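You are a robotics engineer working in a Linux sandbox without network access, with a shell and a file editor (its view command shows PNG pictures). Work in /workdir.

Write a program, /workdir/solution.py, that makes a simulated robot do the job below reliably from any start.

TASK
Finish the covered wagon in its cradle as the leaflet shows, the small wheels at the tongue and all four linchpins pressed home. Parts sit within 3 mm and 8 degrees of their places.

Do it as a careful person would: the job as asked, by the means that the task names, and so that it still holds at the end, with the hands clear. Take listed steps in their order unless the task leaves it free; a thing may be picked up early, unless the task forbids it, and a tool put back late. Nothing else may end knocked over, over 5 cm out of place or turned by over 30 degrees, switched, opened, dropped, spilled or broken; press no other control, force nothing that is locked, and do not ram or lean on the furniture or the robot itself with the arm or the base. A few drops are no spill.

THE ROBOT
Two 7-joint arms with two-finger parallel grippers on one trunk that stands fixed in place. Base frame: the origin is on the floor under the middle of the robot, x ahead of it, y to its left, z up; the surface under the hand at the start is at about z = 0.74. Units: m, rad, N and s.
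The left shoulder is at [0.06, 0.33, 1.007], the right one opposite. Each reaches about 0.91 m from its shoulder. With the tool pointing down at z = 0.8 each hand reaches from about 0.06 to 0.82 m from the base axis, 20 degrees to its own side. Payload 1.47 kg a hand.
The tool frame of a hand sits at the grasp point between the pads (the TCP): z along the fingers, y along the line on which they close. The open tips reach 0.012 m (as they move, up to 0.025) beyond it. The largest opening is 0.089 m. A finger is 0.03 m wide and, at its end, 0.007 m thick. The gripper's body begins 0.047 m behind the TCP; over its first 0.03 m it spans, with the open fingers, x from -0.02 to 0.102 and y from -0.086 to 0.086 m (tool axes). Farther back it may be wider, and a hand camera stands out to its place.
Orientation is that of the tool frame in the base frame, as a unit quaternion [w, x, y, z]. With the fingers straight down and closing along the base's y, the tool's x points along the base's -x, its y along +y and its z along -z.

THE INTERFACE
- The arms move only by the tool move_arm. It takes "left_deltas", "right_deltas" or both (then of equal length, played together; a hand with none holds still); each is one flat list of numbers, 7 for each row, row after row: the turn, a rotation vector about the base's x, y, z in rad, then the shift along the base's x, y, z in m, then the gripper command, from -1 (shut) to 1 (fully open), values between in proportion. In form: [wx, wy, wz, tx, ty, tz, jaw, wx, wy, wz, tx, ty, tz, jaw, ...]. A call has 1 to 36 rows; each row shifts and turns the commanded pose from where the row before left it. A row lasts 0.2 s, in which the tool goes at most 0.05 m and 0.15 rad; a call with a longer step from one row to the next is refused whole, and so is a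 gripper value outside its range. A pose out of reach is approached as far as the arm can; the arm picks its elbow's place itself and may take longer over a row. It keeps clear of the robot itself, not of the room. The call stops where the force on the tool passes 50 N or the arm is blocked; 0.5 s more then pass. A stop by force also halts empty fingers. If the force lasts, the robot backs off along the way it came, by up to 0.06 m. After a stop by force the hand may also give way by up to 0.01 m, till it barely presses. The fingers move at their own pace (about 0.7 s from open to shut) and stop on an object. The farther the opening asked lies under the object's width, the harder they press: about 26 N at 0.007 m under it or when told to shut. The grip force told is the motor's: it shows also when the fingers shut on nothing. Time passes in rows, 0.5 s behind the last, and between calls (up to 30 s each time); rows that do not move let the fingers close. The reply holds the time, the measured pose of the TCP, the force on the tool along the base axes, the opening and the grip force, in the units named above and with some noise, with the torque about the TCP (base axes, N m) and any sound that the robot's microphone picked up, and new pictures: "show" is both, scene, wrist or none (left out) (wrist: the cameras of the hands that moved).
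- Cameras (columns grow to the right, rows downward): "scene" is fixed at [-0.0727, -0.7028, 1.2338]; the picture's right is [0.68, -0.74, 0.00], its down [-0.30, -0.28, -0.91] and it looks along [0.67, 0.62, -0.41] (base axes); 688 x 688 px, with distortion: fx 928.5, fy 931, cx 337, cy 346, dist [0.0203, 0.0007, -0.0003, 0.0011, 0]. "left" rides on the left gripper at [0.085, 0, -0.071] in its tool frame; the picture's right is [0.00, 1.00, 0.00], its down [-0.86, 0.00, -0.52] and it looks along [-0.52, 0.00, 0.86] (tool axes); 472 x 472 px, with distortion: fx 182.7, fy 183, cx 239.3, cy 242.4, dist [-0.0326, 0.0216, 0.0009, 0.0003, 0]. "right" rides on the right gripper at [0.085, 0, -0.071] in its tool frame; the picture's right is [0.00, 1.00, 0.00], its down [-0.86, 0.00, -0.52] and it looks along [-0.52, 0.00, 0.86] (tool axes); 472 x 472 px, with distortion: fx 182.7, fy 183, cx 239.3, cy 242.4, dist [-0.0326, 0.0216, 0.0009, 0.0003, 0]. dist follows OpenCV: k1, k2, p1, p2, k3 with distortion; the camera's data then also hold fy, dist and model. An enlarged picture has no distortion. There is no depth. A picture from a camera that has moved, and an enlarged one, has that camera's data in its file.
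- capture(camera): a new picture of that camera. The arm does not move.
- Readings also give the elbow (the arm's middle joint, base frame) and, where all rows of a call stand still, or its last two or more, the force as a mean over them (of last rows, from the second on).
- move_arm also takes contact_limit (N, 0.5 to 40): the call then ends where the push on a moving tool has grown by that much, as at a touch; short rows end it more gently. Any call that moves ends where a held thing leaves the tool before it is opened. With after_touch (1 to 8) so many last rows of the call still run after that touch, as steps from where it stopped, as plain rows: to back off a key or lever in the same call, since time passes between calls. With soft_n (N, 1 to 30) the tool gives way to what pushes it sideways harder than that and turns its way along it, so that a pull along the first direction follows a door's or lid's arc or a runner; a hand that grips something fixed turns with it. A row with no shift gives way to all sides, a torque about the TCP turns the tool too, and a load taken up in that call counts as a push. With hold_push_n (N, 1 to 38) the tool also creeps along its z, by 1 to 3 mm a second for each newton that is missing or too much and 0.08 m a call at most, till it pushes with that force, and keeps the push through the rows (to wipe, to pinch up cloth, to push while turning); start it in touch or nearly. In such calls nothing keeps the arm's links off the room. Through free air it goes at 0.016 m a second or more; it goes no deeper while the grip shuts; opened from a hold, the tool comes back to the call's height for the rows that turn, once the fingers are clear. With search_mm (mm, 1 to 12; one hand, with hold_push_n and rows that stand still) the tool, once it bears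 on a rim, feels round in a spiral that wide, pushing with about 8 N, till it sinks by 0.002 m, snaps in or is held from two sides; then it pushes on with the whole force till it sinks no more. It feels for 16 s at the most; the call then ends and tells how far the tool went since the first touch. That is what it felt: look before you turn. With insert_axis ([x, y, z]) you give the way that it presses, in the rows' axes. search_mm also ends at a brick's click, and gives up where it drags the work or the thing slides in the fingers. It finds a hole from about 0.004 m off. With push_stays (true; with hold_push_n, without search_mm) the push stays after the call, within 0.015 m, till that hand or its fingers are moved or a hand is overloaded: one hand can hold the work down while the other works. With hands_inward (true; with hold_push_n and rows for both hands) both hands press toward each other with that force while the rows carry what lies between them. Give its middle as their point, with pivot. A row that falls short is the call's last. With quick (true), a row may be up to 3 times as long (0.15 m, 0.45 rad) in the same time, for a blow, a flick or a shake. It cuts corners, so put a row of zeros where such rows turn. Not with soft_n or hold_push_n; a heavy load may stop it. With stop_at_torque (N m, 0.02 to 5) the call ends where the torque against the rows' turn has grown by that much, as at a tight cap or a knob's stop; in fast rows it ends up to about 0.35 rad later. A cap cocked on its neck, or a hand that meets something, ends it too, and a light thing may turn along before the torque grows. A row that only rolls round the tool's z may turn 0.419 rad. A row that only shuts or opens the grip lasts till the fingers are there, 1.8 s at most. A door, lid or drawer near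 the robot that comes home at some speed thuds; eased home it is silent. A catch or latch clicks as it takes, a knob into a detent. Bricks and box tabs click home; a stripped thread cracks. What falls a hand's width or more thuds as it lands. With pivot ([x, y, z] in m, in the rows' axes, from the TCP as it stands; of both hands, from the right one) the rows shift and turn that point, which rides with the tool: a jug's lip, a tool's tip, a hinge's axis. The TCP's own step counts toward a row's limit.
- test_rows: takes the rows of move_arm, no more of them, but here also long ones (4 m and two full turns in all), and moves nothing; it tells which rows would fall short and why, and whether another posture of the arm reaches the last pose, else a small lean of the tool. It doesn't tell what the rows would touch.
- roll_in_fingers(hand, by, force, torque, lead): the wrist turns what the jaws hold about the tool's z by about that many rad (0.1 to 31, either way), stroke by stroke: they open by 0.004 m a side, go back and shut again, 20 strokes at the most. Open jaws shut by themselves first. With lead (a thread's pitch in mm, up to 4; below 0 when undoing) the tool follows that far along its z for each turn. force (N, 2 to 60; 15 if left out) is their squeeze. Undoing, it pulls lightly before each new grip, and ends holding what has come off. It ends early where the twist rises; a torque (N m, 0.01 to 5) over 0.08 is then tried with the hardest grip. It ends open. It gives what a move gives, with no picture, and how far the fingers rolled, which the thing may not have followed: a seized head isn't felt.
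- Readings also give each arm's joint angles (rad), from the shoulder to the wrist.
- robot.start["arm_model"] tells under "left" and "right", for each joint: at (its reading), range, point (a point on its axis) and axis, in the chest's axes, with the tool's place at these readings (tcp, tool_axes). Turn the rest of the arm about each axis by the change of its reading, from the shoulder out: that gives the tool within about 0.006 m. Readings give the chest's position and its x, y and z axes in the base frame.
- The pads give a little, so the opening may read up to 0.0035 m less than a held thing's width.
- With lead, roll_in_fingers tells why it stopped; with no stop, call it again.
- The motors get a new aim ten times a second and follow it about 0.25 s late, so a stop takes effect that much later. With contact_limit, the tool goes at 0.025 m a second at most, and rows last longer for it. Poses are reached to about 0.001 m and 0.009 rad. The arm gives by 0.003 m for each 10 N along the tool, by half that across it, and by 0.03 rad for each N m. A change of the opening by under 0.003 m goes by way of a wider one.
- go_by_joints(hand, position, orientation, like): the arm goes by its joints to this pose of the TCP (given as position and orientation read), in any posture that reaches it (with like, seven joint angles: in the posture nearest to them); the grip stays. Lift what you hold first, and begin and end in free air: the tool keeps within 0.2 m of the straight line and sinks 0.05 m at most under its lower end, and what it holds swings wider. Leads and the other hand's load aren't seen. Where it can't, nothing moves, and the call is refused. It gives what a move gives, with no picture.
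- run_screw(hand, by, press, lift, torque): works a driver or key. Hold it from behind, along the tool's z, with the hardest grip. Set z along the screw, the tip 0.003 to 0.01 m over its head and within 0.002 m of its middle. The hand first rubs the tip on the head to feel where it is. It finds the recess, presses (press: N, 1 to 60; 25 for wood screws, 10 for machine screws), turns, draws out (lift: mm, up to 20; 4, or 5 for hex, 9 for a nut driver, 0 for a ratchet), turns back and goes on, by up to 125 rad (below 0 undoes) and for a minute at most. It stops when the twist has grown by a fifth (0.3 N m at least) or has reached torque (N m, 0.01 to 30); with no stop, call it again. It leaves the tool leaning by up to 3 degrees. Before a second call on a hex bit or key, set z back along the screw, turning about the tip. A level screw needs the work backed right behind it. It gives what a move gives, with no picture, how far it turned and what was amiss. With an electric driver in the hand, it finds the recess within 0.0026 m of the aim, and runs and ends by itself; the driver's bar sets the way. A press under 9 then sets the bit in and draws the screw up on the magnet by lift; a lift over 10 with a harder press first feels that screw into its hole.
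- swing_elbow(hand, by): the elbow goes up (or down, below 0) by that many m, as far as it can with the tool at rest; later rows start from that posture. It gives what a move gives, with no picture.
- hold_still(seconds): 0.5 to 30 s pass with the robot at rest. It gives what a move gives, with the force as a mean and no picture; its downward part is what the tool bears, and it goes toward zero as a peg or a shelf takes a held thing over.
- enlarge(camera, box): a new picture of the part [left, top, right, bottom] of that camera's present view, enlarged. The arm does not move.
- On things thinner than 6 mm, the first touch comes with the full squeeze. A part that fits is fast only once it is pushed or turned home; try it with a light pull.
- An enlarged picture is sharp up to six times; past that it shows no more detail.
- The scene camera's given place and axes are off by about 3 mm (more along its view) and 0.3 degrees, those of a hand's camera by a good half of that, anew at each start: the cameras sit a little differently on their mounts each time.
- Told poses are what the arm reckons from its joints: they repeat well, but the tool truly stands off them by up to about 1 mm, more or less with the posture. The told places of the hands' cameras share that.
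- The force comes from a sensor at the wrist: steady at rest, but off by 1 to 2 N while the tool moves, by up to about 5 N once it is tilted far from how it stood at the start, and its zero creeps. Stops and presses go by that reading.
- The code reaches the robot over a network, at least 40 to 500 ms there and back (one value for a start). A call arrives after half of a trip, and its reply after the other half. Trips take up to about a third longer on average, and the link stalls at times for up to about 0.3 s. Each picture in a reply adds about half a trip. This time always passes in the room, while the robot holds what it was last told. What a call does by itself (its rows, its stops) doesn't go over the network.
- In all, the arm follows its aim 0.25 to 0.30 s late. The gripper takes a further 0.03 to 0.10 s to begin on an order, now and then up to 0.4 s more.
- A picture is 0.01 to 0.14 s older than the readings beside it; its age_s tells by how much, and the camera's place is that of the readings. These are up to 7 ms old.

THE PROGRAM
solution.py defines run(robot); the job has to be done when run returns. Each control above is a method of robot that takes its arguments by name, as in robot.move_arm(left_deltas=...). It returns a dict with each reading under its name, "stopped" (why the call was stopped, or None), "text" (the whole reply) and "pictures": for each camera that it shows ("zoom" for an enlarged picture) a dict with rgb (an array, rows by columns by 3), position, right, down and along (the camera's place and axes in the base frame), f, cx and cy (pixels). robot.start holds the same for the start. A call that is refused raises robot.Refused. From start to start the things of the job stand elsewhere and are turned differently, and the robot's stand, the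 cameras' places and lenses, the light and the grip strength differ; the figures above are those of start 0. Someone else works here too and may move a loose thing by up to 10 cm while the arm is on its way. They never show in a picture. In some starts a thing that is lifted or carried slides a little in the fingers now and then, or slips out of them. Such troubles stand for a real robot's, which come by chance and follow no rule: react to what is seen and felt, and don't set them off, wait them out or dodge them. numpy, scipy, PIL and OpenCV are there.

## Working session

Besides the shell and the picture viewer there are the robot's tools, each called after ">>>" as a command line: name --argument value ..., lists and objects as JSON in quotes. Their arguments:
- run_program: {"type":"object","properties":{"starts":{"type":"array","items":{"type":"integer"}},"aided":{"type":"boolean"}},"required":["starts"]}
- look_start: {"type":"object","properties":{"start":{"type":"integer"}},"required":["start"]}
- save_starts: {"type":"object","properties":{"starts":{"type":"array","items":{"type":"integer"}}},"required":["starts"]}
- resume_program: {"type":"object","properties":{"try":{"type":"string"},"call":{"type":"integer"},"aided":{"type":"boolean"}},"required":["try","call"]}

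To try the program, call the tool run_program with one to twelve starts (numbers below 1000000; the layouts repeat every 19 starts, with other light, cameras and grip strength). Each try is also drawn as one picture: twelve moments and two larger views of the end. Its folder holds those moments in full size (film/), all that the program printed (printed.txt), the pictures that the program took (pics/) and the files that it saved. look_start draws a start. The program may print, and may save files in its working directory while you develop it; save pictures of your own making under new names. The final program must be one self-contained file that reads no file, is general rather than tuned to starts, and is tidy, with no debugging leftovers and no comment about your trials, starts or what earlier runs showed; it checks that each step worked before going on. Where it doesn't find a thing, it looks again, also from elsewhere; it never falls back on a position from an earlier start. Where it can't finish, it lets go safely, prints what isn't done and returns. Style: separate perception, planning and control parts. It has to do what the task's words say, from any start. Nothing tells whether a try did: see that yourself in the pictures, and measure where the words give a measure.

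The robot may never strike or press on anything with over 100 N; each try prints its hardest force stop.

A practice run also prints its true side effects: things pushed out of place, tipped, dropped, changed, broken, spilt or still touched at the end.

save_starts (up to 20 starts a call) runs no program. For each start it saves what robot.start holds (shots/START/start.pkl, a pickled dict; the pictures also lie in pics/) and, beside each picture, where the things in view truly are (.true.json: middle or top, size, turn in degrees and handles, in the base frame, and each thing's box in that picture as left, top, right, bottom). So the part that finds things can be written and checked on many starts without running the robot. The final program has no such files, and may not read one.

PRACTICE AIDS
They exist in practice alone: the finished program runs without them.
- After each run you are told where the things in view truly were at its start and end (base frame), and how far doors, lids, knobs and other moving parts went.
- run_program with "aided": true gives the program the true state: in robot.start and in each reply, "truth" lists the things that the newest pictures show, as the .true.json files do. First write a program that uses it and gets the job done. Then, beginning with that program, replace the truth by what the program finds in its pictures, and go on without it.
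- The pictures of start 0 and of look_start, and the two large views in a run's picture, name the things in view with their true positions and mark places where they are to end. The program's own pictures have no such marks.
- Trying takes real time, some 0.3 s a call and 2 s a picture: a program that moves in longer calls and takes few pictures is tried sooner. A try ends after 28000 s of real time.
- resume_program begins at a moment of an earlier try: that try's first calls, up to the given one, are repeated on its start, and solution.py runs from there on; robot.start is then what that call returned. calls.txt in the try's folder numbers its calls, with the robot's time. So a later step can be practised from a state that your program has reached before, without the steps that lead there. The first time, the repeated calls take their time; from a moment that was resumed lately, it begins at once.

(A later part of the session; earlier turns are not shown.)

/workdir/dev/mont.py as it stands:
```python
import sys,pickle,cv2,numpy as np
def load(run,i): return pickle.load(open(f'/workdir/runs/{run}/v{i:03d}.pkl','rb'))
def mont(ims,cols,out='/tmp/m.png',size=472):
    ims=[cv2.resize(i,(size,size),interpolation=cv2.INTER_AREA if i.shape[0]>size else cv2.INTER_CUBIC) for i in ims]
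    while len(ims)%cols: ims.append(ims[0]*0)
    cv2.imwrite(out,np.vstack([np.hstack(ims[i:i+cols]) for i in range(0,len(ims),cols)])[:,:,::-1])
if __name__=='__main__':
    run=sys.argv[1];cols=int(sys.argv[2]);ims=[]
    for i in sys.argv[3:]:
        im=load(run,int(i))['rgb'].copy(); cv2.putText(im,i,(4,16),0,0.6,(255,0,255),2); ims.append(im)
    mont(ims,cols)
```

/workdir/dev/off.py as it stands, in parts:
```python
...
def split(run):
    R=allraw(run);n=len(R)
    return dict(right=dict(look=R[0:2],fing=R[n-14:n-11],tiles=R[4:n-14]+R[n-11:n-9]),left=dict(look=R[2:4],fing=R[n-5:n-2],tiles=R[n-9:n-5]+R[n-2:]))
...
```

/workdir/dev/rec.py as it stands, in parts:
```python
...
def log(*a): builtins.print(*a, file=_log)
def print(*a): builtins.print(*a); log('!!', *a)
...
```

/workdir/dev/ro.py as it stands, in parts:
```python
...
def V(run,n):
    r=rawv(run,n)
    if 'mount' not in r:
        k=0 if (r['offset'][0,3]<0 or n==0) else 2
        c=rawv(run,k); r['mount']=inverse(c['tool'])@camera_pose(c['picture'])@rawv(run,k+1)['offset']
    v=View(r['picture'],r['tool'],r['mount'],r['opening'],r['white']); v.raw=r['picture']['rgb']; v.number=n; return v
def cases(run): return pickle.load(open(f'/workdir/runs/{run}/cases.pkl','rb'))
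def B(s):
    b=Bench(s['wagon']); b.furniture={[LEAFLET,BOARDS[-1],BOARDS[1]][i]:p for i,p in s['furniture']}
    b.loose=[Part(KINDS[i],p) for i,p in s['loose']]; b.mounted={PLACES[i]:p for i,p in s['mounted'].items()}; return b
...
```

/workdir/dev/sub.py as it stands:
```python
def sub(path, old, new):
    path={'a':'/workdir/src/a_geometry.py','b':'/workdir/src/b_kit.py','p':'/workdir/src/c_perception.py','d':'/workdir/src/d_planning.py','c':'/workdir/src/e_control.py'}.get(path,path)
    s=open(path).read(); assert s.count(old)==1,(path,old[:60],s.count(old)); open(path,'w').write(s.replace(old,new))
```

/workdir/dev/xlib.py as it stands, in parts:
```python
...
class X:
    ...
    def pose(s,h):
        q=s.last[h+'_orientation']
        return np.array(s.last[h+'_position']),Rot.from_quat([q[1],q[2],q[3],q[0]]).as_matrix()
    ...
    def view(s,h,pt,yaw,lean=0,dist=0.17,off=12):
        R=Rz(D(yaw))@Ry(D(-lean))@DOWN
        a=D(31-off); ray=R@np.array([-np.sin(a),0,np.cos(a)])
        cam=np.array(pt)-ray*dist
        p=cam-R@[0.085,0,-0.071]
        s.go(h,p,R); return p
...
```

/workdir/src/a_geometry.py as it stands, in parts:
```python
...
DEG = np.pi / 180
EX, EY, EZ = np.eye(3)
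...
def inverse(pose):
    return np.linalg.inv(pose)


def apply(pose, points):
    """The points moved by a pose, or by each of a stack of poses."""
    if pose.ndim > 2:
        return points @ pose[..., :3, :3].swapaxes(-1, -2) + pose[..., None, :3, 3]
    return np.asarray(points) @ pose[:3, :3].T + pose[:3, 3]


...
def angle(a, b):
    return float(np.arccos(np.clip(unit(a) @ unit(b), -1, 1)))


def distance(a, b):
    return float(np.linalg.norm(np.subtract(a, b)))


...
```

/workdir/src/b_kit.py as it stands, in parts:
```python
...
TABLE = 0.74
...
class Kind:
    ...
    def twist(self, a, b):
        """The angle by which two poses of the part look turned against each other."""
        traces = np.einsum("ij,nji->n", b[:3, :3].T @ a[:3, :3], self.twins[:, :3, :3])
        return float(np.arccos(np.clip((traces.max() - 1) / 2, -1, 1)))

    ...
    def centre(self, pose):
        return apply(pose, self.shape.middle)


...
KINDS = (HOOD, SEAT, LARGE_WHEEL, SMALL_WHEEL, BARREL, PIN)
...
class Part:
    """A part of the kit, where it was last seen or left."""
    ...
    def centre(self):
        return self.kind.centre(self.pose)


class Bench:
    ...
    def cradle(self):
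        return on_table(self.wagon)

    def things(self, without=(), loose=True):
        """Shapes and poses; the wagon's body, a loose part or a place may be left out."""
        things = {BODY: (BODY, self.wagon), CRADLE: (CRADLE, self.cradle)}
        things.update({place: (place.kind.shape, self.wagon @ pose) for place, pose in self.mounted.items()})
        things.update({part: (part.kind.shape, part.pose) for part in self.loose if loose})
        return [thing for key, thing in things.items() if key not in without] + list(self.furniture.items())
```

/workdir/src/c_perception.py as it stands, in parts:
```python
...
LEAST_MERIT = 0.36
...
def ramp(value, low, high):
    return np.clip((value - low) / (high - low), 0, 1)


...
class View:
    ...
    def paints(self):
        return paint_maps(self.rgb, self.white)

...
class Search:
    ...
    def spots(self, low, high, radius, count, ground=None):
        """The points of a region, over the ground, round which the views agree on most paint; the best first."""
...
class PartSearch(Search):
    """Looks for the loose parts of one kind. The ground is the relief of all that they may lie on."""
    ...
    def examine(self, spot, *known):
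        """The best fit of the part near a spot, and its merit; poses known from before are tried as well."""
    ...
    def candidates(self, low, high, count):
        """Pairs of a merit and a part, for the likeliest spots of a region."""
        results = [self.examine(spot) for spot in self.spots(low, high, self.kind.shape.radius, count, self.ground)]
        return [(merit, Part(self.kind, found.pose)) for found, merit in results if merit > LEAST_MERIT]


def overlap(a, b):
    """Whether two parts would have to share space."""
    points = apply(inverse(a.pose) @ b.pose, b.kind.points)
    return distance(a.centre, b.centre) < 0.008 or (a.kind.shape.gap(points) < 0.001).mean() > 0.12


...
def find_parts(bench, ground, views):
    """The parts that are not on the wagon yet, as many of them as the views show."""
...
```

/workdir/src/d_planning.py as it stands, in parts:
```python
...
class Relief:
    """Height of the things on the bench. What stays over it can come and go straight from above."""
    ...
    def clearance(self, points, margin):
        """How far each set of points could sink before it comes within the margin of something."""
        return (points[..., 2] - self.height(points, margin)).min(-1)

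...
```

View /tmp/m.png

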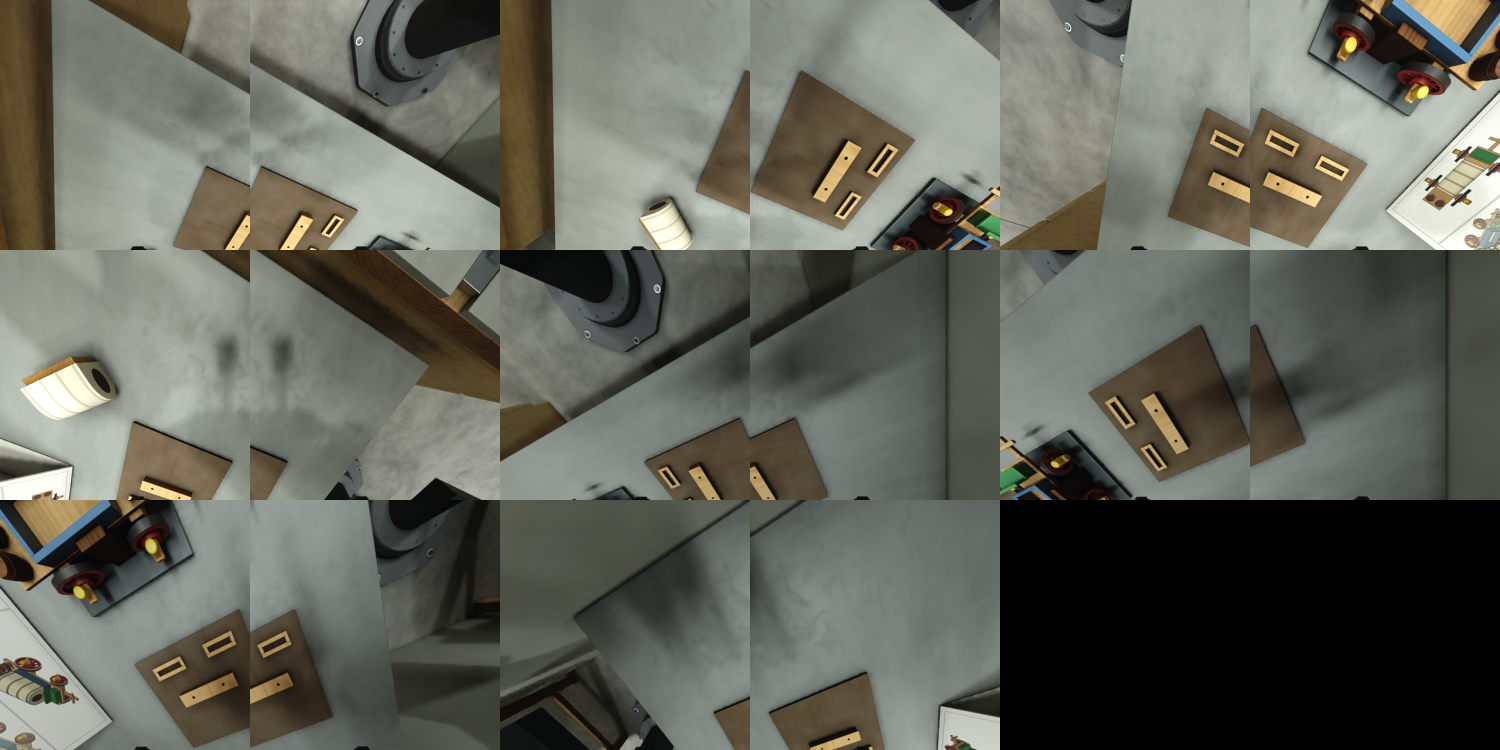

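```bash
cd /workdir/dev; export OMP_NUM_THREADS=1 OPENBLAS_NUM_THREADS=1; cat > t_hood2.py <<'E'
from ro import *
run='015_start27'
ims=[]
for n in (135,139,144,147):
    v=V(run,n); ims+=[v.raw,np.dstack([(v.paints['cream']*255).astype('u1')]*3)]
mont(ims,4,size=330)
v=V(run,139);print(v.white)
for u,w in ((.25,.55),(.2,.6),(.38,.5),(.3,.47),(.6,.6)):
    p=v.rgb[int(w*v.size),int(u*v.size)];l=np.log(np.minimum(p/v.white,255/v.white.max())+6);print(p,l[0]-l[1],l[1]-l[2])
E
python3 t_hood2.py; grep "^PARTS" ../runs/015_start42/log.txt; grep calib ../runs/015_start42/log.txt
```

```text
[0.99 1.03 0.97]
[254.71 254.19 233.02] 0.0030984879 0.026858807
[254.88 254.76 254.84] 0.0009174347 -0.0009174347
[23.4  21.73 18.99] 0.0922482 0.05806303
[229.27 226.39 196.73] 0.054222584 0.0787878
[166.94 173.09 162.53] 0.0066485405 0.003428936
PARTS 4 19 ho[-169 -356   30]t0 li[-73 228  23]t0 li[ -31 -233   23]t0 se[-151  347   12]t90 sm[ -52 -145   30]t90 la[  37 -137   37]t90 sm[-63 168  31]t90 ba[ -17 -286   23]t0 ba[58 99 14]t0 li[  77 -285   23]t0 la[ 27 168  35]t90
PARTS 4 35 li[ -32 -233   23]t0 se[-151  347   12]t90 li[-75 227  23]t0 ho[-169 -356   30]t0 ba[ 57 100  14]t0 li[ 46 207  23]t0 ba[ -17 -285   23]t0 li[  75 -286   23]t0 sm[-63 168  31]t90 la[ 28 168  36]t90 la[  38 -137   36]t90 sm[ -53 -146   27]t90
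calib 0 s0.81 [-0.0  0.4 -2.4][-0.0  0.0  0.1]
calib 2 s0.76 [-0.6  1.2 -0.5][-0.0  0.0  0.1]
```

View /tmp/m.png

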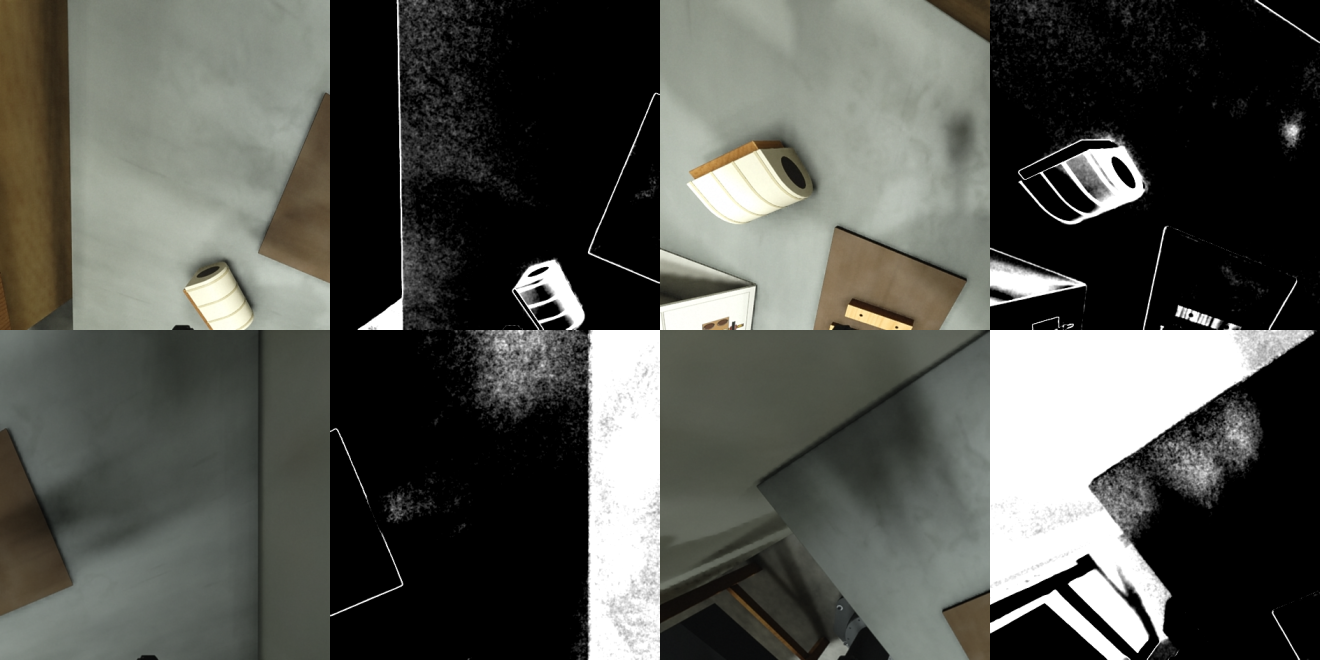

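```bash
cd /workdir/dev; export OMP_NUM_THREADS=1 OPENBLAS_NUM_THREADS=1; python3 - <<'E'
from sub import sub
sub('p','''    red = ramp(a - 1.5 * b, 0.2, 0.45)
''','''    red = ramp(a - 1.5 * b, 0.2, 0.45)
    ivory = ramp(a + 2 * b, 0.05, 0.14) * ramp(a, 0.17, 0.12) * ramp(a, -0.1, -0.03) * ramp(b, 0.5, 0.35)
    glare = ramp(rgb.min(2), 220, 240) * (0.5 + 0.5 * ramp(level - np.median(level), 0.1, 0.25))
''')
sub('p','''            "cream": ramp(a + 2 * b, 0.05, 0.14) * ramp(a, 0.17, 0.12) * ramp(a, -0.1, -0.03) * ramp(b, 0.5, 0.35)
            * ramp(shade, 0.3, 0)}
''','''            "cream": np.maximum(ivory * ramp(shade, 0.3, 0), glare).astype(np.float32)}
''')
sub('p','''    def shows(self, points, screens=()):''','''    def over_table(self, low, high):
        """A map that is 1 where the camera looks toward this rectangle of the table."""
        plane = np.array([[high[0] - low[0], 0, low[0]], [0, high[1] - low[1], low[1]], [0, 0, TABLE], [0, 0, 1]])
        v, u = np.mgrid[:self.size, :self.size]
        x, y, w = np.moveaxis(np.dstack([u, v, np.ones_like(u)]) @ inverse(self.matrix @ plane).T, 2, 0)
        return ((x > 0) & (x < w) & (y > 0) & (y < w)).astype(np.float32)

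    def shows(self, points, screens=()):''')
sub('p','''            layers = cv2.blur(np.dstack([ramp(paint, 0.5, 1), free]), (3, 3))
''','''            free = free * view.over_table(low, high) if ground else free
            layers = cv2.blur(np.dstack([ramp(paint, 0.5, 1) * free, free]), (3, 3))
''')
sub('p','''        """How well a fit explains edges and paint; a part can neither hover nor sink into the bench."""
        points = apply(found.pose, self.kind.points)
        amiss = max(self.ground.clearance(points, 0.003), TABLE - points[:, 2].min())
''','''        """How well a fit explains edges and paint; a part can neither hover nor sink into the bench or beyond it."""
        points = apply(found.pose, self.kind.points)
        amiss = max(self.ground.clearance(points, 0.003), TABLE - points[:, 2].min(),
                    self.ground.sides[0] - points[:, 1].min(), points[:, 1].max() - self.ground.sides[1])
''')
sub('p','''candidates(low - 0.04 * EX, high, alike + 3)''','''candidates(low - 0.01 * EX, high, alike + 4)''')
E
cat > t_surv.py <<'E'
from ro import *
import time
def job(a):
    run,i=a;c=cases(run)[i];b=B(c['bench']);vs=[V(run,n) for n in c['views']]
    ground=Relief(b.cradle,b.things(loose=False));got=[];orig=PartSearch.candidates
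    def cand(self,low,high,count):
        res=[self.examine(s) for s in self.spots(low,high,self.kind.shape.radius,count,self.ground)]
        r=[(m,Part(self.kind,f.pose)) for f,m in res if f];got.extend((m,p,k) for k,(m,p) in enumerate(r));return [x for x in r if x[0]>LEAST_MERIT]
    PartSearch.candidates=cand;t=time.time();parts=find_parts(b,ground,vs);PartSearch.candidates=orig
    o=f"{run[4:]} v{c['views'][0]}-{c['views'][-1]} n{len(parts)+len(b.mounted)} "
    for k in KINDS:
        T=[f'{m*100:.0f}'+(f'#{r}' if r>=sum(q.kind.paint==k.paint for q in parts) else '') for m,p,r in got if p.kind is k and p in parts];F=[m for m,p,r in got if p.kind is k and p not in parts and not any(overlap(q,p) for q in parts)]
        if T or F: o+=f" {k.name[:2]} {','.join(T)}/{max(F,default=0)*100:.0f}"
    for p in parts:
        old=[P for k,P in c['out'] if KINDS[k] is p.kind and distance(p.kind.centre(P),p.centre)<0.005 and p.kind.twist(P,p.pose)<0.3]
        if not old: o+=f' NEW {p.kind.name[:2]}{((p.centre-b.cradle[:3,3])*1e3).round()}t{angle(p.pose[:3,2],EZ)/DEG:.0f}'
    return o+f' {time.time()-t:.0f}s'
if __name__=='__main__':
    from multiprocessing import Pool
    runs=sys.argv[1:] or sorted(d.split('/')[-1] for d in glob.glob('/workdir/runs/0*') if d.split('/')[-1]>='012')
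    jobs=[(r,i) for r in runs for i in [i for i,c in enumerate(cases(r)) if c['f']=='parts'][:4 if '23' not in r else 2]]
    for o in Pool(2).imap(job,jobs): print(o,flush=True)
E
python3 t_surv.py
```

```text
start9 v4-19 n12  ho 66/26 se 69/24 la 59,53/5 sm 57,48/8 ba 65,67/4 li 52,67,66,55/9 17s
start19 v4-19 n12  ho 75/30 se 71/-2 la 61,53/1 sm 58,58/10 ba 76,58/3 li 72,64,72,58/11 18s
start31 v4-19 n12  ho 72/24 se 61/13 la 57,62/-1 sm 54,59/2 ba 65,72/1 li 66,68,53,55/12 18s
start31 v30-45 n12  ho 71#1/33 se 74#2/7 la 52,50/2 sm 59,52/10 ba 70,69/30 li 71,65,59,63/-5 22s
start32 v4-19 n12  ho 70/-4 se 75/-5 la 56,61/-2 sm 59,53/2 ba 67,49/10 li 72,55,68,47/6 22s
start32 v80-95 n12  ho 73#1/0 se 76/-6 ba 66,57/17 li 75/64 18s
start22 v4-19 n12  ho 75#1/16 se 72/5 la 61,57/-4 sm 60,59/9 ba 69,66/3 li 57,72,50,64/11 18s
start23 v4-19 n12  ho 74/25 se 71/-1 la 54,56/-2 sm 59,57/4 ba 56,58/2 li 58,57,68,69/12 18s
start23 v98-113 n12  ho 77#1/24 se 77#1/-3 10s
start26 v4-17 n12  ho 69/31 se 71#3/7 la 60,62/29 sm 61,61/0 ba 69,64/32 li 53,66,53,74/19 15s
start26 v96-109 n12  ho 63/2 se 74/-1 ba 63/66 11s
start25 v4-19 n12  ho 75/38 se 77/11 la 62,55/-4 sm 60,57/2 ba 58,69/2 li 74,53,66,52/8 21s
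start25 v88-103 n12  ho 69/13 se 71/0 ba 68,50/7 li 65/60 17s
start27 v4-19 n12  ho 74#2/31 se 70/8 la 64,61/-3 sm 61,58/3 ba 67,72/31 li 73,68,74,62/11 17s
start27 v104-119 n12  ho 74#1/25 se 70/2 13s
start27 v133-148 n12  ho 71#1/30 NEW ho[ 155. -367.   27.]t90 6s
start27 v155-170 n12  ho 70/29 6s
start42 v4-19 n12  ho 73/28 se 70#4/6 la 58,56/-5 sm 58,58/0 ba 57,55/-5 li 56,68,56,69/11 NEW li[ 49. 206.  23.]t0 21s
start42 v4-35 n12  ho 71/22 se 74/-4 la 53,54/18 sm 55,53/3 ba 60,69/30 li 56,57,72,75/-8 32s
```

```bash
cd /workdir; ls; ls src dev; wc -l src/*; cat dev/build.sh
```

```text
__pycache__
dev
dump.py
pics
runs
shots
solution.py
src
start0
dev:
C0.pkl
build.sh
dims.py
e1.py
e2.py
e3.py
e4.py
e5.py
g_over.py
kin0.py
lg.sh
m_finger.py
m_finger2.py
m_parts.py
m_wagon.py
meas.py
mont.py
off.py
rec.py
ro.py
s1.py
show.py
sub.py
t1.py
t_board.py
t_cal.py
t_case.py
t_col.py
t_cov.py
t_dbg.py
t_drift.py
t_fing.py
t_hood.py
t_hood2.py
t_odd.py
t_paint.py
t_parts.py
t_plan.py
t_push7.py
t_scen.py
t_surv.py
t_wag.py
tmp_a.py
topview.py
tri.py
tune.py
xlib.py

src:
a_geometry.py
b_kit.py
c_perception.py
d_planning.py
e_control.py
   190 src/a_geometry.py
   302 src/b_kit.py
   473 src/c_perception.py
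   500 src/d_planning.py
   607 src/e_control.py
  2072 total
#!/bin/bash
cd /workdir
cat src/*.py "$@" > solution.py
python3 -m py_compile solution.py
```

```bash
cd /workdir; cat src/e_control.py
```

```text
# ======================================================================================
# Control
# ======================================================================================

ATTEMPTS = 16              # steps and retries for one place
SQUEEZE = 0.008            # the fingers are told to shut by this much more than the part's width
SEARCH = np.array([(0, 0), (0, 0), (1, 0), (-1, 0), (0, 1), (0, -1), (2, 0), (-2, 0)]) * 0.9 * MM      # tries at a hole
PUSHED = {SMALL_WHEEL: 3, LARGE_WHEEL: 3, PIN: 13}      # parts that are pushed home, and how hard (N)


class Trouble(Exception):
    """A step did not go as planned; it may be tried again."""


class Hand:
    """One arm with its gripper and camera."""

    def __init__(self, robot, name):
        self.robot, self.name = robot, name
        self.side = 1 if name == "left" else -1
        self.arm = Arm(robot.start, name)
        self.lens = {key: robot.start["pictures"][name][key] for key in ("f", "cx", "cy")}
        self.pixels = len(robot.start["pictures"][name]["rgb"])
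        self.trust, self.white = 0, np.ones(3)
        self.part = self.grasp = self.target = None
        self.mishaps = []
        self._note(robot.start)
        self.aim, self.opening = self.pose, min(self.width, WIDEST)
        self.mount = inverse(self.pose) @ camera_pose(robot.start["pictures"][name])
        self.park = self.posture(looking((0.32, 0.33 * self.side, 1.32), np.pi))

    def posture(self, pose):
        return self.arm.solve(pose[None], self.arm.seeds(pose[None], 0))[0][0]

    def _ask(self, control, **arguments):
        try:
            return getattr(self.robot, control)(**arguments)
        except self.robot.Refused as refusal:
            raise Trouble(f"the robot refused: {refusal}") from None

    def _note(self, reply):
        w, x, y, z = reply[f"{self.name}_orientation"]
        self.pose = frame(Rotation.from_quat([x, y, z, w]).as_matrix(), reply[f"{self.name}_position"])
        self.joints = np.array(reply[f"{self.name}_joint angles"])
        self.force = np.array(reply[f"{self.name}_force"])
        self.width = reply[f"{self.name}_grip_width"]
        self.stopped, self.snapped = reply["stopped"], "snap" in reply["text"]

    def _check(self):
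        """Raises if the last motion was cut short or has cost the hand its part."""
        if self.stopped:
            self.aim = self.pose
        if self.grasp and self.width < self.grasp.widths[0] - 0.003:
            name, self.part, self.grasp = self.part.kind.name, None, None
            raise Trouble(f"the {name} slipped out of the fingers")
        if self.stopped:
            raise Trouble(f"the {self.name} arm was stopped: {self.stopped}")

    def follow(self, *poses, step=0.04, rest=1, **options):
        """Goes through the poses in straight lines, then rests for some rows."""
        jaw = 2 * self.opening / WIDEST - 1
        rows = []
        for pose in poses:
            turning, shifting = rotation_between(self.aim, pose), (pose - self.aim)[:3, 3]
            count = int(max(np.linalg.norm(shifting) / step, np.linalg.norm(turning) / 0.12) + 0.999)
            rows += [[*(turning / max(count, 1)), *(shifting / max(count, 1)), jaw]] * count
            self.aim = pose
        rows += [[0] * 6 + [jaw]] * rest
        for first in range(0, len(rows), 36):
            flat = [float(value) for row in rows[first:first + 36] for value in row]
            self._note(self._ask("move_arm", **{f"{self.name}_deltas": flat}, **options))
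            self._check()
        if self.miss(self.aim) > 0.006:
            self.aim = self.pose

    def miss(self, pose):
        return distance(pose[:3, 3], self.pose[:3, 3])

    def settle(self, pose):
        """Corrects the hand, in free air, until it stands as near to the pose as the arm can."""
        for _ in range(3):
            if self.miss(pose) > 0.0006 or np.linalg.norm(rotation_between(pose, self.pose)) > 0.012:
                self.aim = self.pose
                self.follow(pose)
        if self.miss(pose) > 0.0015:
            raise Trouble(f"the {self.name} arm falls short of its goal")

    def open_to(self, opening):
        opening = float(np.clip(opening, 0, WIDEST))
        if opening != self.opening:
            self.opening = opening
            self.follow()

    def swing_to(self, joints, splits=2):
        """Goes to a posture by the joints; in halves if the robot finds no way in one go."""
        pose = self.arm.chain(joints[None])[0][0]
        x, y, z, w = Rotation.from_matrix(pose[:3, :3]).as_quat().tolist()
        try:
            self._note(self._ask("go_by_joints", hand=self.name, position=pose[:3, 3].tolist(),
                                 orientation=[w, x, y, z], like=joints.tolist()))
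        except Trouble:
            if not splits:
                raise
            for posture in ((self.joints + joints) / 2, joints):
                self.swing_to(posture, splits - 1)
        self.aim = pose if self.miss(pose) < 0.0015 else self.pose
        self._check()

    def outline(self):
        return outline(self.width, self.grasp)

    def enlarge(self, centre, half):
        """A view of the square of the camera's picture round this pixel."""
        half = int(np.clip(half, self.pixels / 12, self.pixels / 2))
        u, v = np.clip(centre, half, self.pixels - half).astype(int).tolist()
        reply = self._ask("enlarge", camera=self.name, box=[u - half, v - half, u + half, v + half])
        return View(reply["pictures"]["zoom"], self.pose, self.mount, self.width, self.white)

    def photograph(self, points, border):
        """A view that takes in the points and a border round them."""
        seen = apply(inverse(self.pose @ self.mount), np.atleast_2d(points))
        depth = np.maximum(seen[:, 2:], 0.03)
        pixels = seen[:, :2] / depth * self.lens["f"] + (self.lens["cx"], self.lens["cy"])
        half = np.ptp(pixels, axis=0).max() / 2 + border / depth.mean() * self.lens["f"]
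        return self.enlarge((pixels.min(0) + pixels.max(0)) / 2, half)

    def calibrate(self):
        """Finds how the camera sits from the open fingers, unless that is well known already."""
        if self.trust < 0.75:
            self.open_to(WIDEST)
            tips = box((-16, 16), (-51, 51), fingertip(WIDEST) / MM + np.array([-20, 0]))
            mount, support = camera_mount(self.photograph(apply(self.pose, tips), 0.004))
            if support > max(self.trust, 0.4):
                self.mount, self.trust = mount, support


class Pilot:
    """Takes the hands about the bench. One hand works at a time while the other waits high above."""

    def __init__(self, hands, bench):
        self._hands, self.bench, self.active = hands, bench, None

    @property
    def hands(self):
        """Both hands, the working one first."""
        return sorted(self._hands, key=lambda hand: hand is not self.active)

    def relief(self, *without, loose=True):
        return Relief(self.bench.cradle, self.bench.things(without, loose))

    def space(self, hand, relief):
        other = next(other for other in self.hands if other is not hand)
        return Space(hand.arm, relief, other.arm.skeleton(other.park), hand.mishaps)

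    def planner(self, *without):
        relief = self.relief(*without)
        spaces = {hand: self.space(hand, relief) for hand in self.hands}
        return Planner(self.bench, relief, spaces, committed=any(hand.grasp for hand in self.hands))

    def lift(self, hand):
        """Draws the hand back from what it encloses and up to where it can travel."""
        relief, points = self.relief(), hand.outline()
        if relief.raised(hand.aim, points)[2, 3] > hand.aim[2, 3] + 0.001:
            back = withdrawn(hand.aim, 0.02)
            hand.follow(back, step=0.008, rest=0)
            hand.follow(relief.raised(back, points))

    def _swing(self, hand, joints, relief):
        route = self.space(hand, relief).route(hand.joints, joints, hand.outline(), hand.park)
        if route is None:
            raise Trouble(f"no free way for the {hand.name} arm")
        for posture in route:
            hand.swing_to(posture)

    def note_mishap(self):
        if self.active:
            self.active.mishaps.append(self.active.target)

    def forget_mishaps(self):
        for hand in self.hands:
            hand.mishaps.clear()

    def park(self):
        if self.active:
            self.lift(self.active)
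            self._swing(self.active, self.active.park, self.relief())
            self.active = None

    def glide(self, hand, pose):
        """Takes the hand a short way, over whatever lies between."""
        hand.follow(*self.relief().over(hand.aim, pose, hand.outline()))

    def hover(self, hand, pose, rise):
        """Takes the hand at least so high above a pose, in a posture from which it can sink to it."""
        if hand is not self.active:
            self.park()
            self.active = hand
        hand.target, relief = pose, self.relief()
        above = relief.raised(shift(rise * EZ) @ pose, hand.outline())
        space = self.space(hand, relief)
        if not space.can_glide(hand.joints, hand.pose, above, pose):
            joints, cost = space.postures(pose[None], min(above[2, 3] - pose[2, 3], Planner.RISE))
            if not np.isfinite(cost[0]):
                raise Trouble(f"the {hand.name} arm cannot reach its goal")
            higher, reached = hand.arm.solve(above[None], joints)
            self.lift(hand)
            self._swing(hand, (higher if reached[0] else joints)[0], relief)
        self.glide(hand, above)

    def visit(self, hands, poses):
        """Takes the first of the empty hands that can get there to the first pose it can reach. Gives that hand."""
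        for hand in hands:
            reachable = np.isfinite(self.space(hand, self.relief()).postures(np.array(poses))[1])
            if not reachable.any():
                continue
            try:
                self.hover(hand, poses[reachable.argmax()], 0)
            except Trouble as trouble:
                print(f"Looking round: {trouble}")
                continue
            hand.open_to(WIDEST)
            hand.calibrate()
            return hand
        return None


class Surveyor:
    """Takes the pictures from which the bench is known."""

    STATIONS = ((-0.1, 0.25, 0), (0.04, 0.25, 0), (-0.03, 0.14, 90), (-0.03, 0.35, -90))     # x, y, heading
    SHIFTS = ((0, 0, 0), (0.03, -0.08, 25), (-0.03, 0.07, -25))

    def __init__(self, pilot):
        self.pilot, self.bench, self.rounds = pilot, pilot.bench, -1

    @staticmethod
    def discover(hands):
        """The bench with the wagon and the leaflet, from high above."""
        for x, y, lean in ((0.45, 0.2, 10), (0.38, 0.22, 25), (0.5, 0.25, 0)):
            views = []
            for hand in hands:
                hand.swing_to(hand.posture(looking((x, y * hand.side, 1.08), 15 * DEG * hand.side, lean * DEG)))
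                hand.follow()
            for hand in hands:
                hand.calibrate()
                views.append(hand.enlarge((hand.pixels / 2,) * 2, hand.pixels / 2))
                views[-1].white = hand.white = white_of(views[-1])
            wagon = find_wagon(views)
            if wagon.support > 0.25:
                break
        for hand in hands:
            hand.swing_to(hand.park)
        if wagon.support <= 0.25:
            raise Trouble("the wagon was not found")
        bench = Bench(wagon.pose)
        bench.wagon = bench.cradle
        bench.furniture[LEAFLET] = on_table(find_leaflet(bench.cradle, views).pose)
        return bench

    def _tour(self):
        """Views of the whole bench from some stations over each half of it, which differ from round to round."""
        views = []
        self.rounds += 1
        for hand in self.pilot.hands:
            for x, y, heading in np.add(self.STATIONS, self.SHIFTS[self.rounds % len(self.SHIFTS)]):
                spot = apply(self.bench.cradle, (x, y * hand.side, 0.24))
                poses = [looking(spot - 0.25 * lean * EX, heading * DEG * hand.side) for lean in (0, 0.15, 0.3)]
                if self.pilot.visit([hand], poses):
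                    views += [hand.enlarge(np.multiply((u, 0.32), hand.pixels), 0.265 * hand.pixels)
                              for u in (0.3, 0.715)]
        return views

    def survey(self):
        """Finds the loose parts anew; while some are missing it looks again from elsewhere."""
        bench, views = self.bench, []
        for _ in self.SHIFTS:
            views += self._tour()
            for side, board in BOARDS.items():
                found = find_board(side, bench.cradle, views)
                if found.support > 0.3:
                    bench.furniture[board] = on_table(found.pose)
            bench.take_stock(find_parts(bench, self.pilot.relief(loose=False), views))
            if len(bench.loose) + len(bench.mounted) == len(PLACES):
                break

    def inspect(self):
        """Finds the body and all parts on it anew, from its four corners."""
        bench, views = self.bench, []
        span = apply(bench.wagon, box((-75, 95), (-60, 60), (45, 110)))
        for side, x in ((-1, -0.06), (-1, 0.06), (1, 0.06), (1, -0.06)):
            spot = apply(bench.cradle, (x, side * 0.04, 0.18))
            poses = [looking(spot - 0.25 * lean * EX, -side * 90 * DEG) for lean in (0, 0.15, 0.3)]
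            hand = self.pilot.visit(self.pilot.hands, poses)
            views += [hand.photograph(span, 0)] if hand else []
        self._find_body(views)
        for place in PLACES:
            self._find_mounted(place, views)

    def _find_body(self, views, load=()):
        found = find_body(self.bench, views, load)
        if found.support < 0.25:
            raise Trouble("the wagon does not show clearly")
        self.bench.wagon = found.pose

    def _find_mounted(self, place, views):
        found = find_mounted(self.bench, place, views)
        if found:
            self.bench.mounted[place] = inverse(self.bench.wagon) @ found.pose
        else:
            self.bench.mounted.pop(place, None)

    def look_at_part(self, hand, part, pick):
        """Finds a loose part exactly, from over the spot where the hand will take it and from beside that."""
        self.pilot.hover(hand, withdrawn(pick, 0.02), 0.03)
        hand.open_to(WIDEST)
        border, above = 1.7 * part.kind.shape.radius + 0.008, hand.aim
        views = [hand.photograph(part.centre, border)]
        aside = 0.06 * above[:3, 1] * np.sign(above[:3, 1] @ (np.array([0.4, 0, 0]) - above[:3, 3]) or 1)
        self.pilot.glide(hand, self.pilot.relief().raised(shift(aside + 0.02 * EZ) @ above, hand.outline()))
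        views.append(hand.photograph(part.centre, border))
        pose = find_again(part, self.bench, self.pilot.relief(loose=False), views)
        if pose is None:
            self.bench.phantoms.append(part)
            raise Trouble(f"the {part.kind.name} is not where it was seen")
        part.pose = pose

    def look_at_wagon(self, hand, place, earlier=()):
        """Finds the wagon's body exactly, round a place. Gives the views."""
        span = np.array([place.kind.centre(place.before(length)) for length in (0, place.stroke)])
        span = np.vstack([span, span[0] * (0.6, 0.3, 1)])
        views = [*earlier, hand.photograph(apply(self.bench.wagon, span), place.kind.shape.radius + 0.02)]
        self._find_body(views, [(place.kind.shape, view.gripper[1] @ hand.grasp.held[0]) for view in views if hand.grasp])
        return views

    def look_in_hand(self, hand):
        """Finds how the part truly sits in the fingers."""
        kind, held = hand.part.kind, hand.grasp.held[0]
        view = hand.photograph(apply(hand.pose @ held, kind.shape.corners), 0.008)
        found = find_held(self.bench, kind, held, view)
        if found.support < 0.12:
            raise Trouble(f"the {kind.name} does not sit in the fingers as it should")
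        hand.grasp = Grasps.single(kind, inverse(hand.pose) @ found.pose, hand.grasp.widths[0])

    def look_at_place(self, hand, place):
        """Finds how far a part on the wagon is from home."""
        self._find_mounted(place, self.look_at_wagon(hand, place))
        if place not in self.bench.mounted:
            raise Trouble(f"the {place.name} is not in its place")


class Assembler:
    """Brings the parts to the wagon one by one."""

    def __init__(self, pilot, surveyor):
        self.pilot, self.surveyor, self.bench = pilot, surveyor, pilot.bench
        self.pressed, self.touched = set(), False

    def unfinished(self):
        """The places whose parts are not home, in the leaflet's order."""
        mounted = self.bench.mounted
        return [place for place in PLACES
                if place not in mounted or (place.kind is PIN and place not in self.pressed)
                or place.remaining(mounted[place]) > place.tolerance(mounted)]

    def assemble(self):
        """Works on the first unfinished place until an inspection finds none, or one has used up its attempts."""
        attempts, doubt = collections.Counter(), True
        while max(attempts.values(), default=0) < ATTEMPTS:
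            place = next(iter(self.unfinished()), None)
            if not attempts[place]:
                self.pilot.forget_mishaps()
            attempts[place] += 1
            try:
                self.free_hand()
                if (doubt and self.touched) or place is None:
                    self.surveyor.inspect()
                    if not self.unfinished():
                        return
                if doubt or place is None:
                    self.surveyor.survey()
                elif place in self.bench.mounted and place.kind in PUSHED:
                    self.push_home(place)
                else:
                    self.bring(place)
                doubt = False
            except Trouble as trouble:
                print(f"{place.name if place else 'inspection'}: {trouble}")
                self.pilot.note_mishap()
                doubt = True

    def choose(self, place):
        parts = [part for part in self.bench.loose if part.kind is place.kind]
        planners = {part: self.pilot.planner(part) for part in parts}
        move = (cheapest(planner.direct(part, place) for part, planner in planners.items())
                or cheapest(planner.detour(part, place) for part, planner in planners.items()))
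        if not move:
            raise Trouble(f"no {place.kind.name} was found that can be brought")
        return move

    def bring(self, place):
        """Takes a part to the place, or a step nearer to it."""
        if place in self.bench.mounted:
            self.bench.loose.append(Part(place.kind, self.bench.wagon @ self.bench.mounted.pop(place)))
        move = self.choose(place)
        self.surveyor.look_at_part(move.hand, move.part, move.pick)
        move.pick = self.pilot.planner(move.part).nearest(move.grasp, move.part.pose, move.pick, PICK_GAP)
        if move.pick is None:
            return
        self.pick(move)
        if move.perch is None:
            self.put_on(move.hand, place, move.short)
        else:
            self.surveyor.look_in_hand(move.hand)
            self.set_down(move.hand, move.perch)

    def pick(self, move):
        hand, width, before = move.hand, move.grasp.widths[0], withdrawn(move.pick, 0.02)
        self.pilot.hover(hand, before, 0.01)
        hand.open_to(width + 2 * PICK_GAP)
        self.touched = True
        hand.follow(before, move.pick, step=0.005, contact_limit=6)
        hand.settle(move.pick)
        hand.open_to(width - SQUEEZE)
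        if abs(hand.width - width + 0.0005) > 0.002:
            raise Trouble(f"the fingers did not close on the {move.part.kind.name}")
        error = (inverse(hand.pose) @ move.pick)[:3, 3] * (1, 0, 1)
        hand.part, hand.grasp = move.part, Grasps.single(move.part.kind, shift(error) @ move.grasp.held[0], width)
        self.bench.loose.remove(move.part)
        self.pilot.lift(hand)

    def release(self, hand):
        """Opens the fingers a little and draws them away."""
        width, hand.part, hand.grasp = hand.width, None, None
        hand.open_to(width + 2 * RELEASE_GAP + 0.0005)
        self.pilot.lift(hand)

    def set_down(self, hand, pose):
        """Sets the held part down on the bench, in this pose if it can."""
        tool = self.pilot.planner().letting_go(hand, hand.grasp, pose, hand.pose)
        if tool is None:
            raise Trouble(f"no room to set the {hand.part.kind.name} down")
        part, before = hand.part, withdrawn(tool, 0.02)
        self.pilot.hover(hand, before, 0.01)
        try:
            hand.follow(before, tool, step=0.003, contact_limit=4)
        except Trouble:
            if not hand.grasp or hand.miss(tool) > 0.006:
                raise
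        pose = part.kind.levelled(hand.pose @ hand.grasp.held[0], 15 * DEG)
        drop = self.pilot.relief().clearance(apply(pose, part.kind.points), 0)
        self.bench.loose.append(Part(part.kind, shift(-max(drop, 0) * EZ) @ pose))
        self.release(hand)

    def free_hand(self):
        """After trouble: sets down what the hand still holds, or opens it, and lifts it clear."""
        hand = self.pilot.active
        if hand and hand.grasp:
            self.pilot.lift(hand)
            self.set_down(hand, shift(0.0005 * EZ) @ hand.part.pose)
        elif hand:
            if hand.width > hand.opening + 0.002:
                hand.open_to(hand.width + 2 * RELEASE_GAP)
            self.pilot.lift(hand)

    def leave(self):
        """Empties the hand and takes it away."""
        for step in (self.free_hand, self.pilot.park):
            try:
                step()
            except Trouble as trouble:
                print(f"Leaving: {trouble}")

    def goal(self, hand, place, tool):
        """The tool pose, near a given one, in which to let go of the held part; and how far from home that is."""
        planner = self.pilot.planner()
        for short in place.shorts:
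            goal = planner.nearest(hand.grasp, self.bench.wagon @ place.before(short), tool, RELEASE_GAP)
            if goal is not None:
                return goal, short
        raise Trouble(f"the {place.kind.name} sits badly in the fingers")

    def put_on(self, hand, place, short):
        """Carries the held part to the wagon, measures both, and puts it on."""
        costs, goals = self.pilot.planner().onto(hand.grasp, place, short)[hand]
        if not np.isfinite(costs[0]):
            raise Trouble(f"the {place.kind.name} cannot go on as it is held")
        way = self.bench.wagon[:3, :3] @ place.way
        self.pilot.hover(hand, shift(-(place.stroke - short + LEAD) * way) @ goals[0], 0.035)
        self.surveyor.look_in_hand(hand)
        views = self.surveyor.look_at_wagon(hand, place)
        goal, short = self.goal(hand, place, goals[0])
        self.sink(hand, shift(-(place.stroke - short + LEAD + 0.002) * way) @ goal)
        short = self.insert(hand, place, goal, views)
        self.bench.mounted[place] = place.before(short)
        self.release(hand)
        if not (short and place.kind in PUSHED):
            self.surveyor.look_at_place(hand, place)

    @staticmethod
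    def sink(hand, pose):
        """Goes level until it is over the pose, and then down to it, ready to stop at a touch."""
        hand.follow(shift((hand.aim - pose)[2, 3] * EZ) @ pose, pose, step=0.005, contact_limit=6)

    def insert(self, hand, place, goal, views):
        """Measures the part and the wagon again and feeds the part on. Gives how far from home that leaves it.

        Where the part meets the rim, it is drawn back, measured anew and tried a little aside.
        """
        for deeper, aside in SEARCH:
            self.surveyor.look_in_hand(hand)
            self.surveyor.look_at_wagon(hand, place, views)
            goal, short = self.goal(hand, place, goal)
            way = self.bench.wagon[:3, :3] @ place.way
            across = unit(np.cross(way, goal[:3, :3] @ (hand.grasp.held[0][:3, 3] - EYE)))
            aim = shift(deeper * np.cross(across, way) + aside * across) @ goal
            back = place.stroke - short + LEAD
            hand.follow(shift(-back * way) @ aim, step=0.005)
            if self.feed(hand, place, aim, way, short):
                return short
            hand.follow(shift(((aim - hand.aim)[:3, 3] @ way - back - 0.002) * way) @ hand.aim, step=0.005)
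            views = []
        raise Trouble(f"the {place.kind.name} does not go on")

    def feed(self, hand, place, goal, way, short):
        """Advances step by step, steering by the readings until the part enters and by the side force after.

        Tells whether the part went on.
        """
        nose = hand.grasp.held[0][:3, 3]
        overrun = 0.004 if place.kind is PIN and not short else 0
        hand.follow(rest=3)
        zero, yielded = hand.force, 0.0
        for count in range(30):
            error = apply(goal, nose) - apply(hand.pose, nose)
            left, push = error @ way, (zero - hand.force) @ way
            depth = place.stroke - short - left
            astray, side = error - left * way, hand.force - zero + push * way
            if place.kind is PIN and hand.snapped:
                self.pressed.add(place)
                overrun = 0.002
            if push > resistance(place.kind, depth):
                return left < 0.002 or (place.kind is PIN and depth > 0.006)
            if left + overrun < 0.0003:
                return True
            step = min(0.0012 if depth < 0.004 else 0.002 if way[2] < -0.5 else 0.0035, left + overrun + 0.0002)
            if np.linalg.norm(side) > 0.7:
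                aside = 0.00015 * side * (yielded < 0.003)
                yielded += np.linalg.norm(aside)
            else:
                aside = 0.5 * astray * (depth < 0.001 and not yielded and np.linalg.norm(astray) > 0.0003)
                step *= count > 3 or np.linalg.norm(aside) < 0.0004
            hand.follow(shift(aside + step * way) @ hand.aim)
        return False

    def push_home(self, place):
        """Pushes a wheel or a pin the rest of the way with the fingers."""
        short = max(0, place.remaining(self.bench.mounted[place]))
        move = self.pilot.planner(place).push(place, short)
        if not move:
            raise Trouble(f"the {place.name} cannot be reached")
        hand, wagon = move.hand, self.bench.wagon
        way = wagon[:3, :3] @ place.way
        self.pilot.hover(hand, shift(-(short + LEAD) * way) @ move.pick, 0.045)
        hand.open_to(WIDEST)
        self.surveyor.look_at_place(hand, place)
        goal = self.bench.wagon @ inverse(wagon) @ move.pick
        hand.open_to(move.grasp.widths[0])
        self.sink(hand, shift(-(max(0, place.remaining(self.bench.mounted[place])) + LEAD) * way) @ goal)
        hand.follow(rest=3)
        zero = hand.force
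        for _ in range(25):
            left = (goal - hand.pose)[:3, 3] @ way
            hand.follow(shift((0.004 if left > 0.004 and place.kind is not PIN else 0.0012) * way) @ hand.aim)
            if hand.snapped:
                hand.follow(shift(0.0015 * way) @ hand.aim)
            elif (zero - hand.force) @ way < PUSHED[place.kind] and left > -0.005:
                continue
            self.pressed.add(place)
            break
        self.bench.mounted[place] = place.pose
        back = shift(-0.006 * way) @ hand.aim
        hand.follow(back, self.pilot.relief().raised(shift(0.04 * EZ) @ back, hand.outline()), step=0.015)
        hand.open_to(WIDEST)
        self.surveyor.look_at_place(hand, place)


def resistance(kind, depth):
    """The most force (N) that a part needs at this depth if it is going on properly."""
    if kind is PIN:
        return 5 if depth < 0.006 else PUSHED[PIN]
    return 2.5


def run(robot):
    hands = [Hand(robot, "right"), Hand(robot, "left")]
    try:
        pilot = Pilot(hands, Surveyor.discover(hands))
    except Trouble as trouble:
        print(f"Nothing is done: {trouble}")
        return
    assembler = Assembler(pilot, Surveyor(pilot))
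    assembler.assemble()
    assembler.leave()
    if assembler.unfinished():
        print("Not done:", ", ".join(place.name for place in assembler.unfinished()))
```

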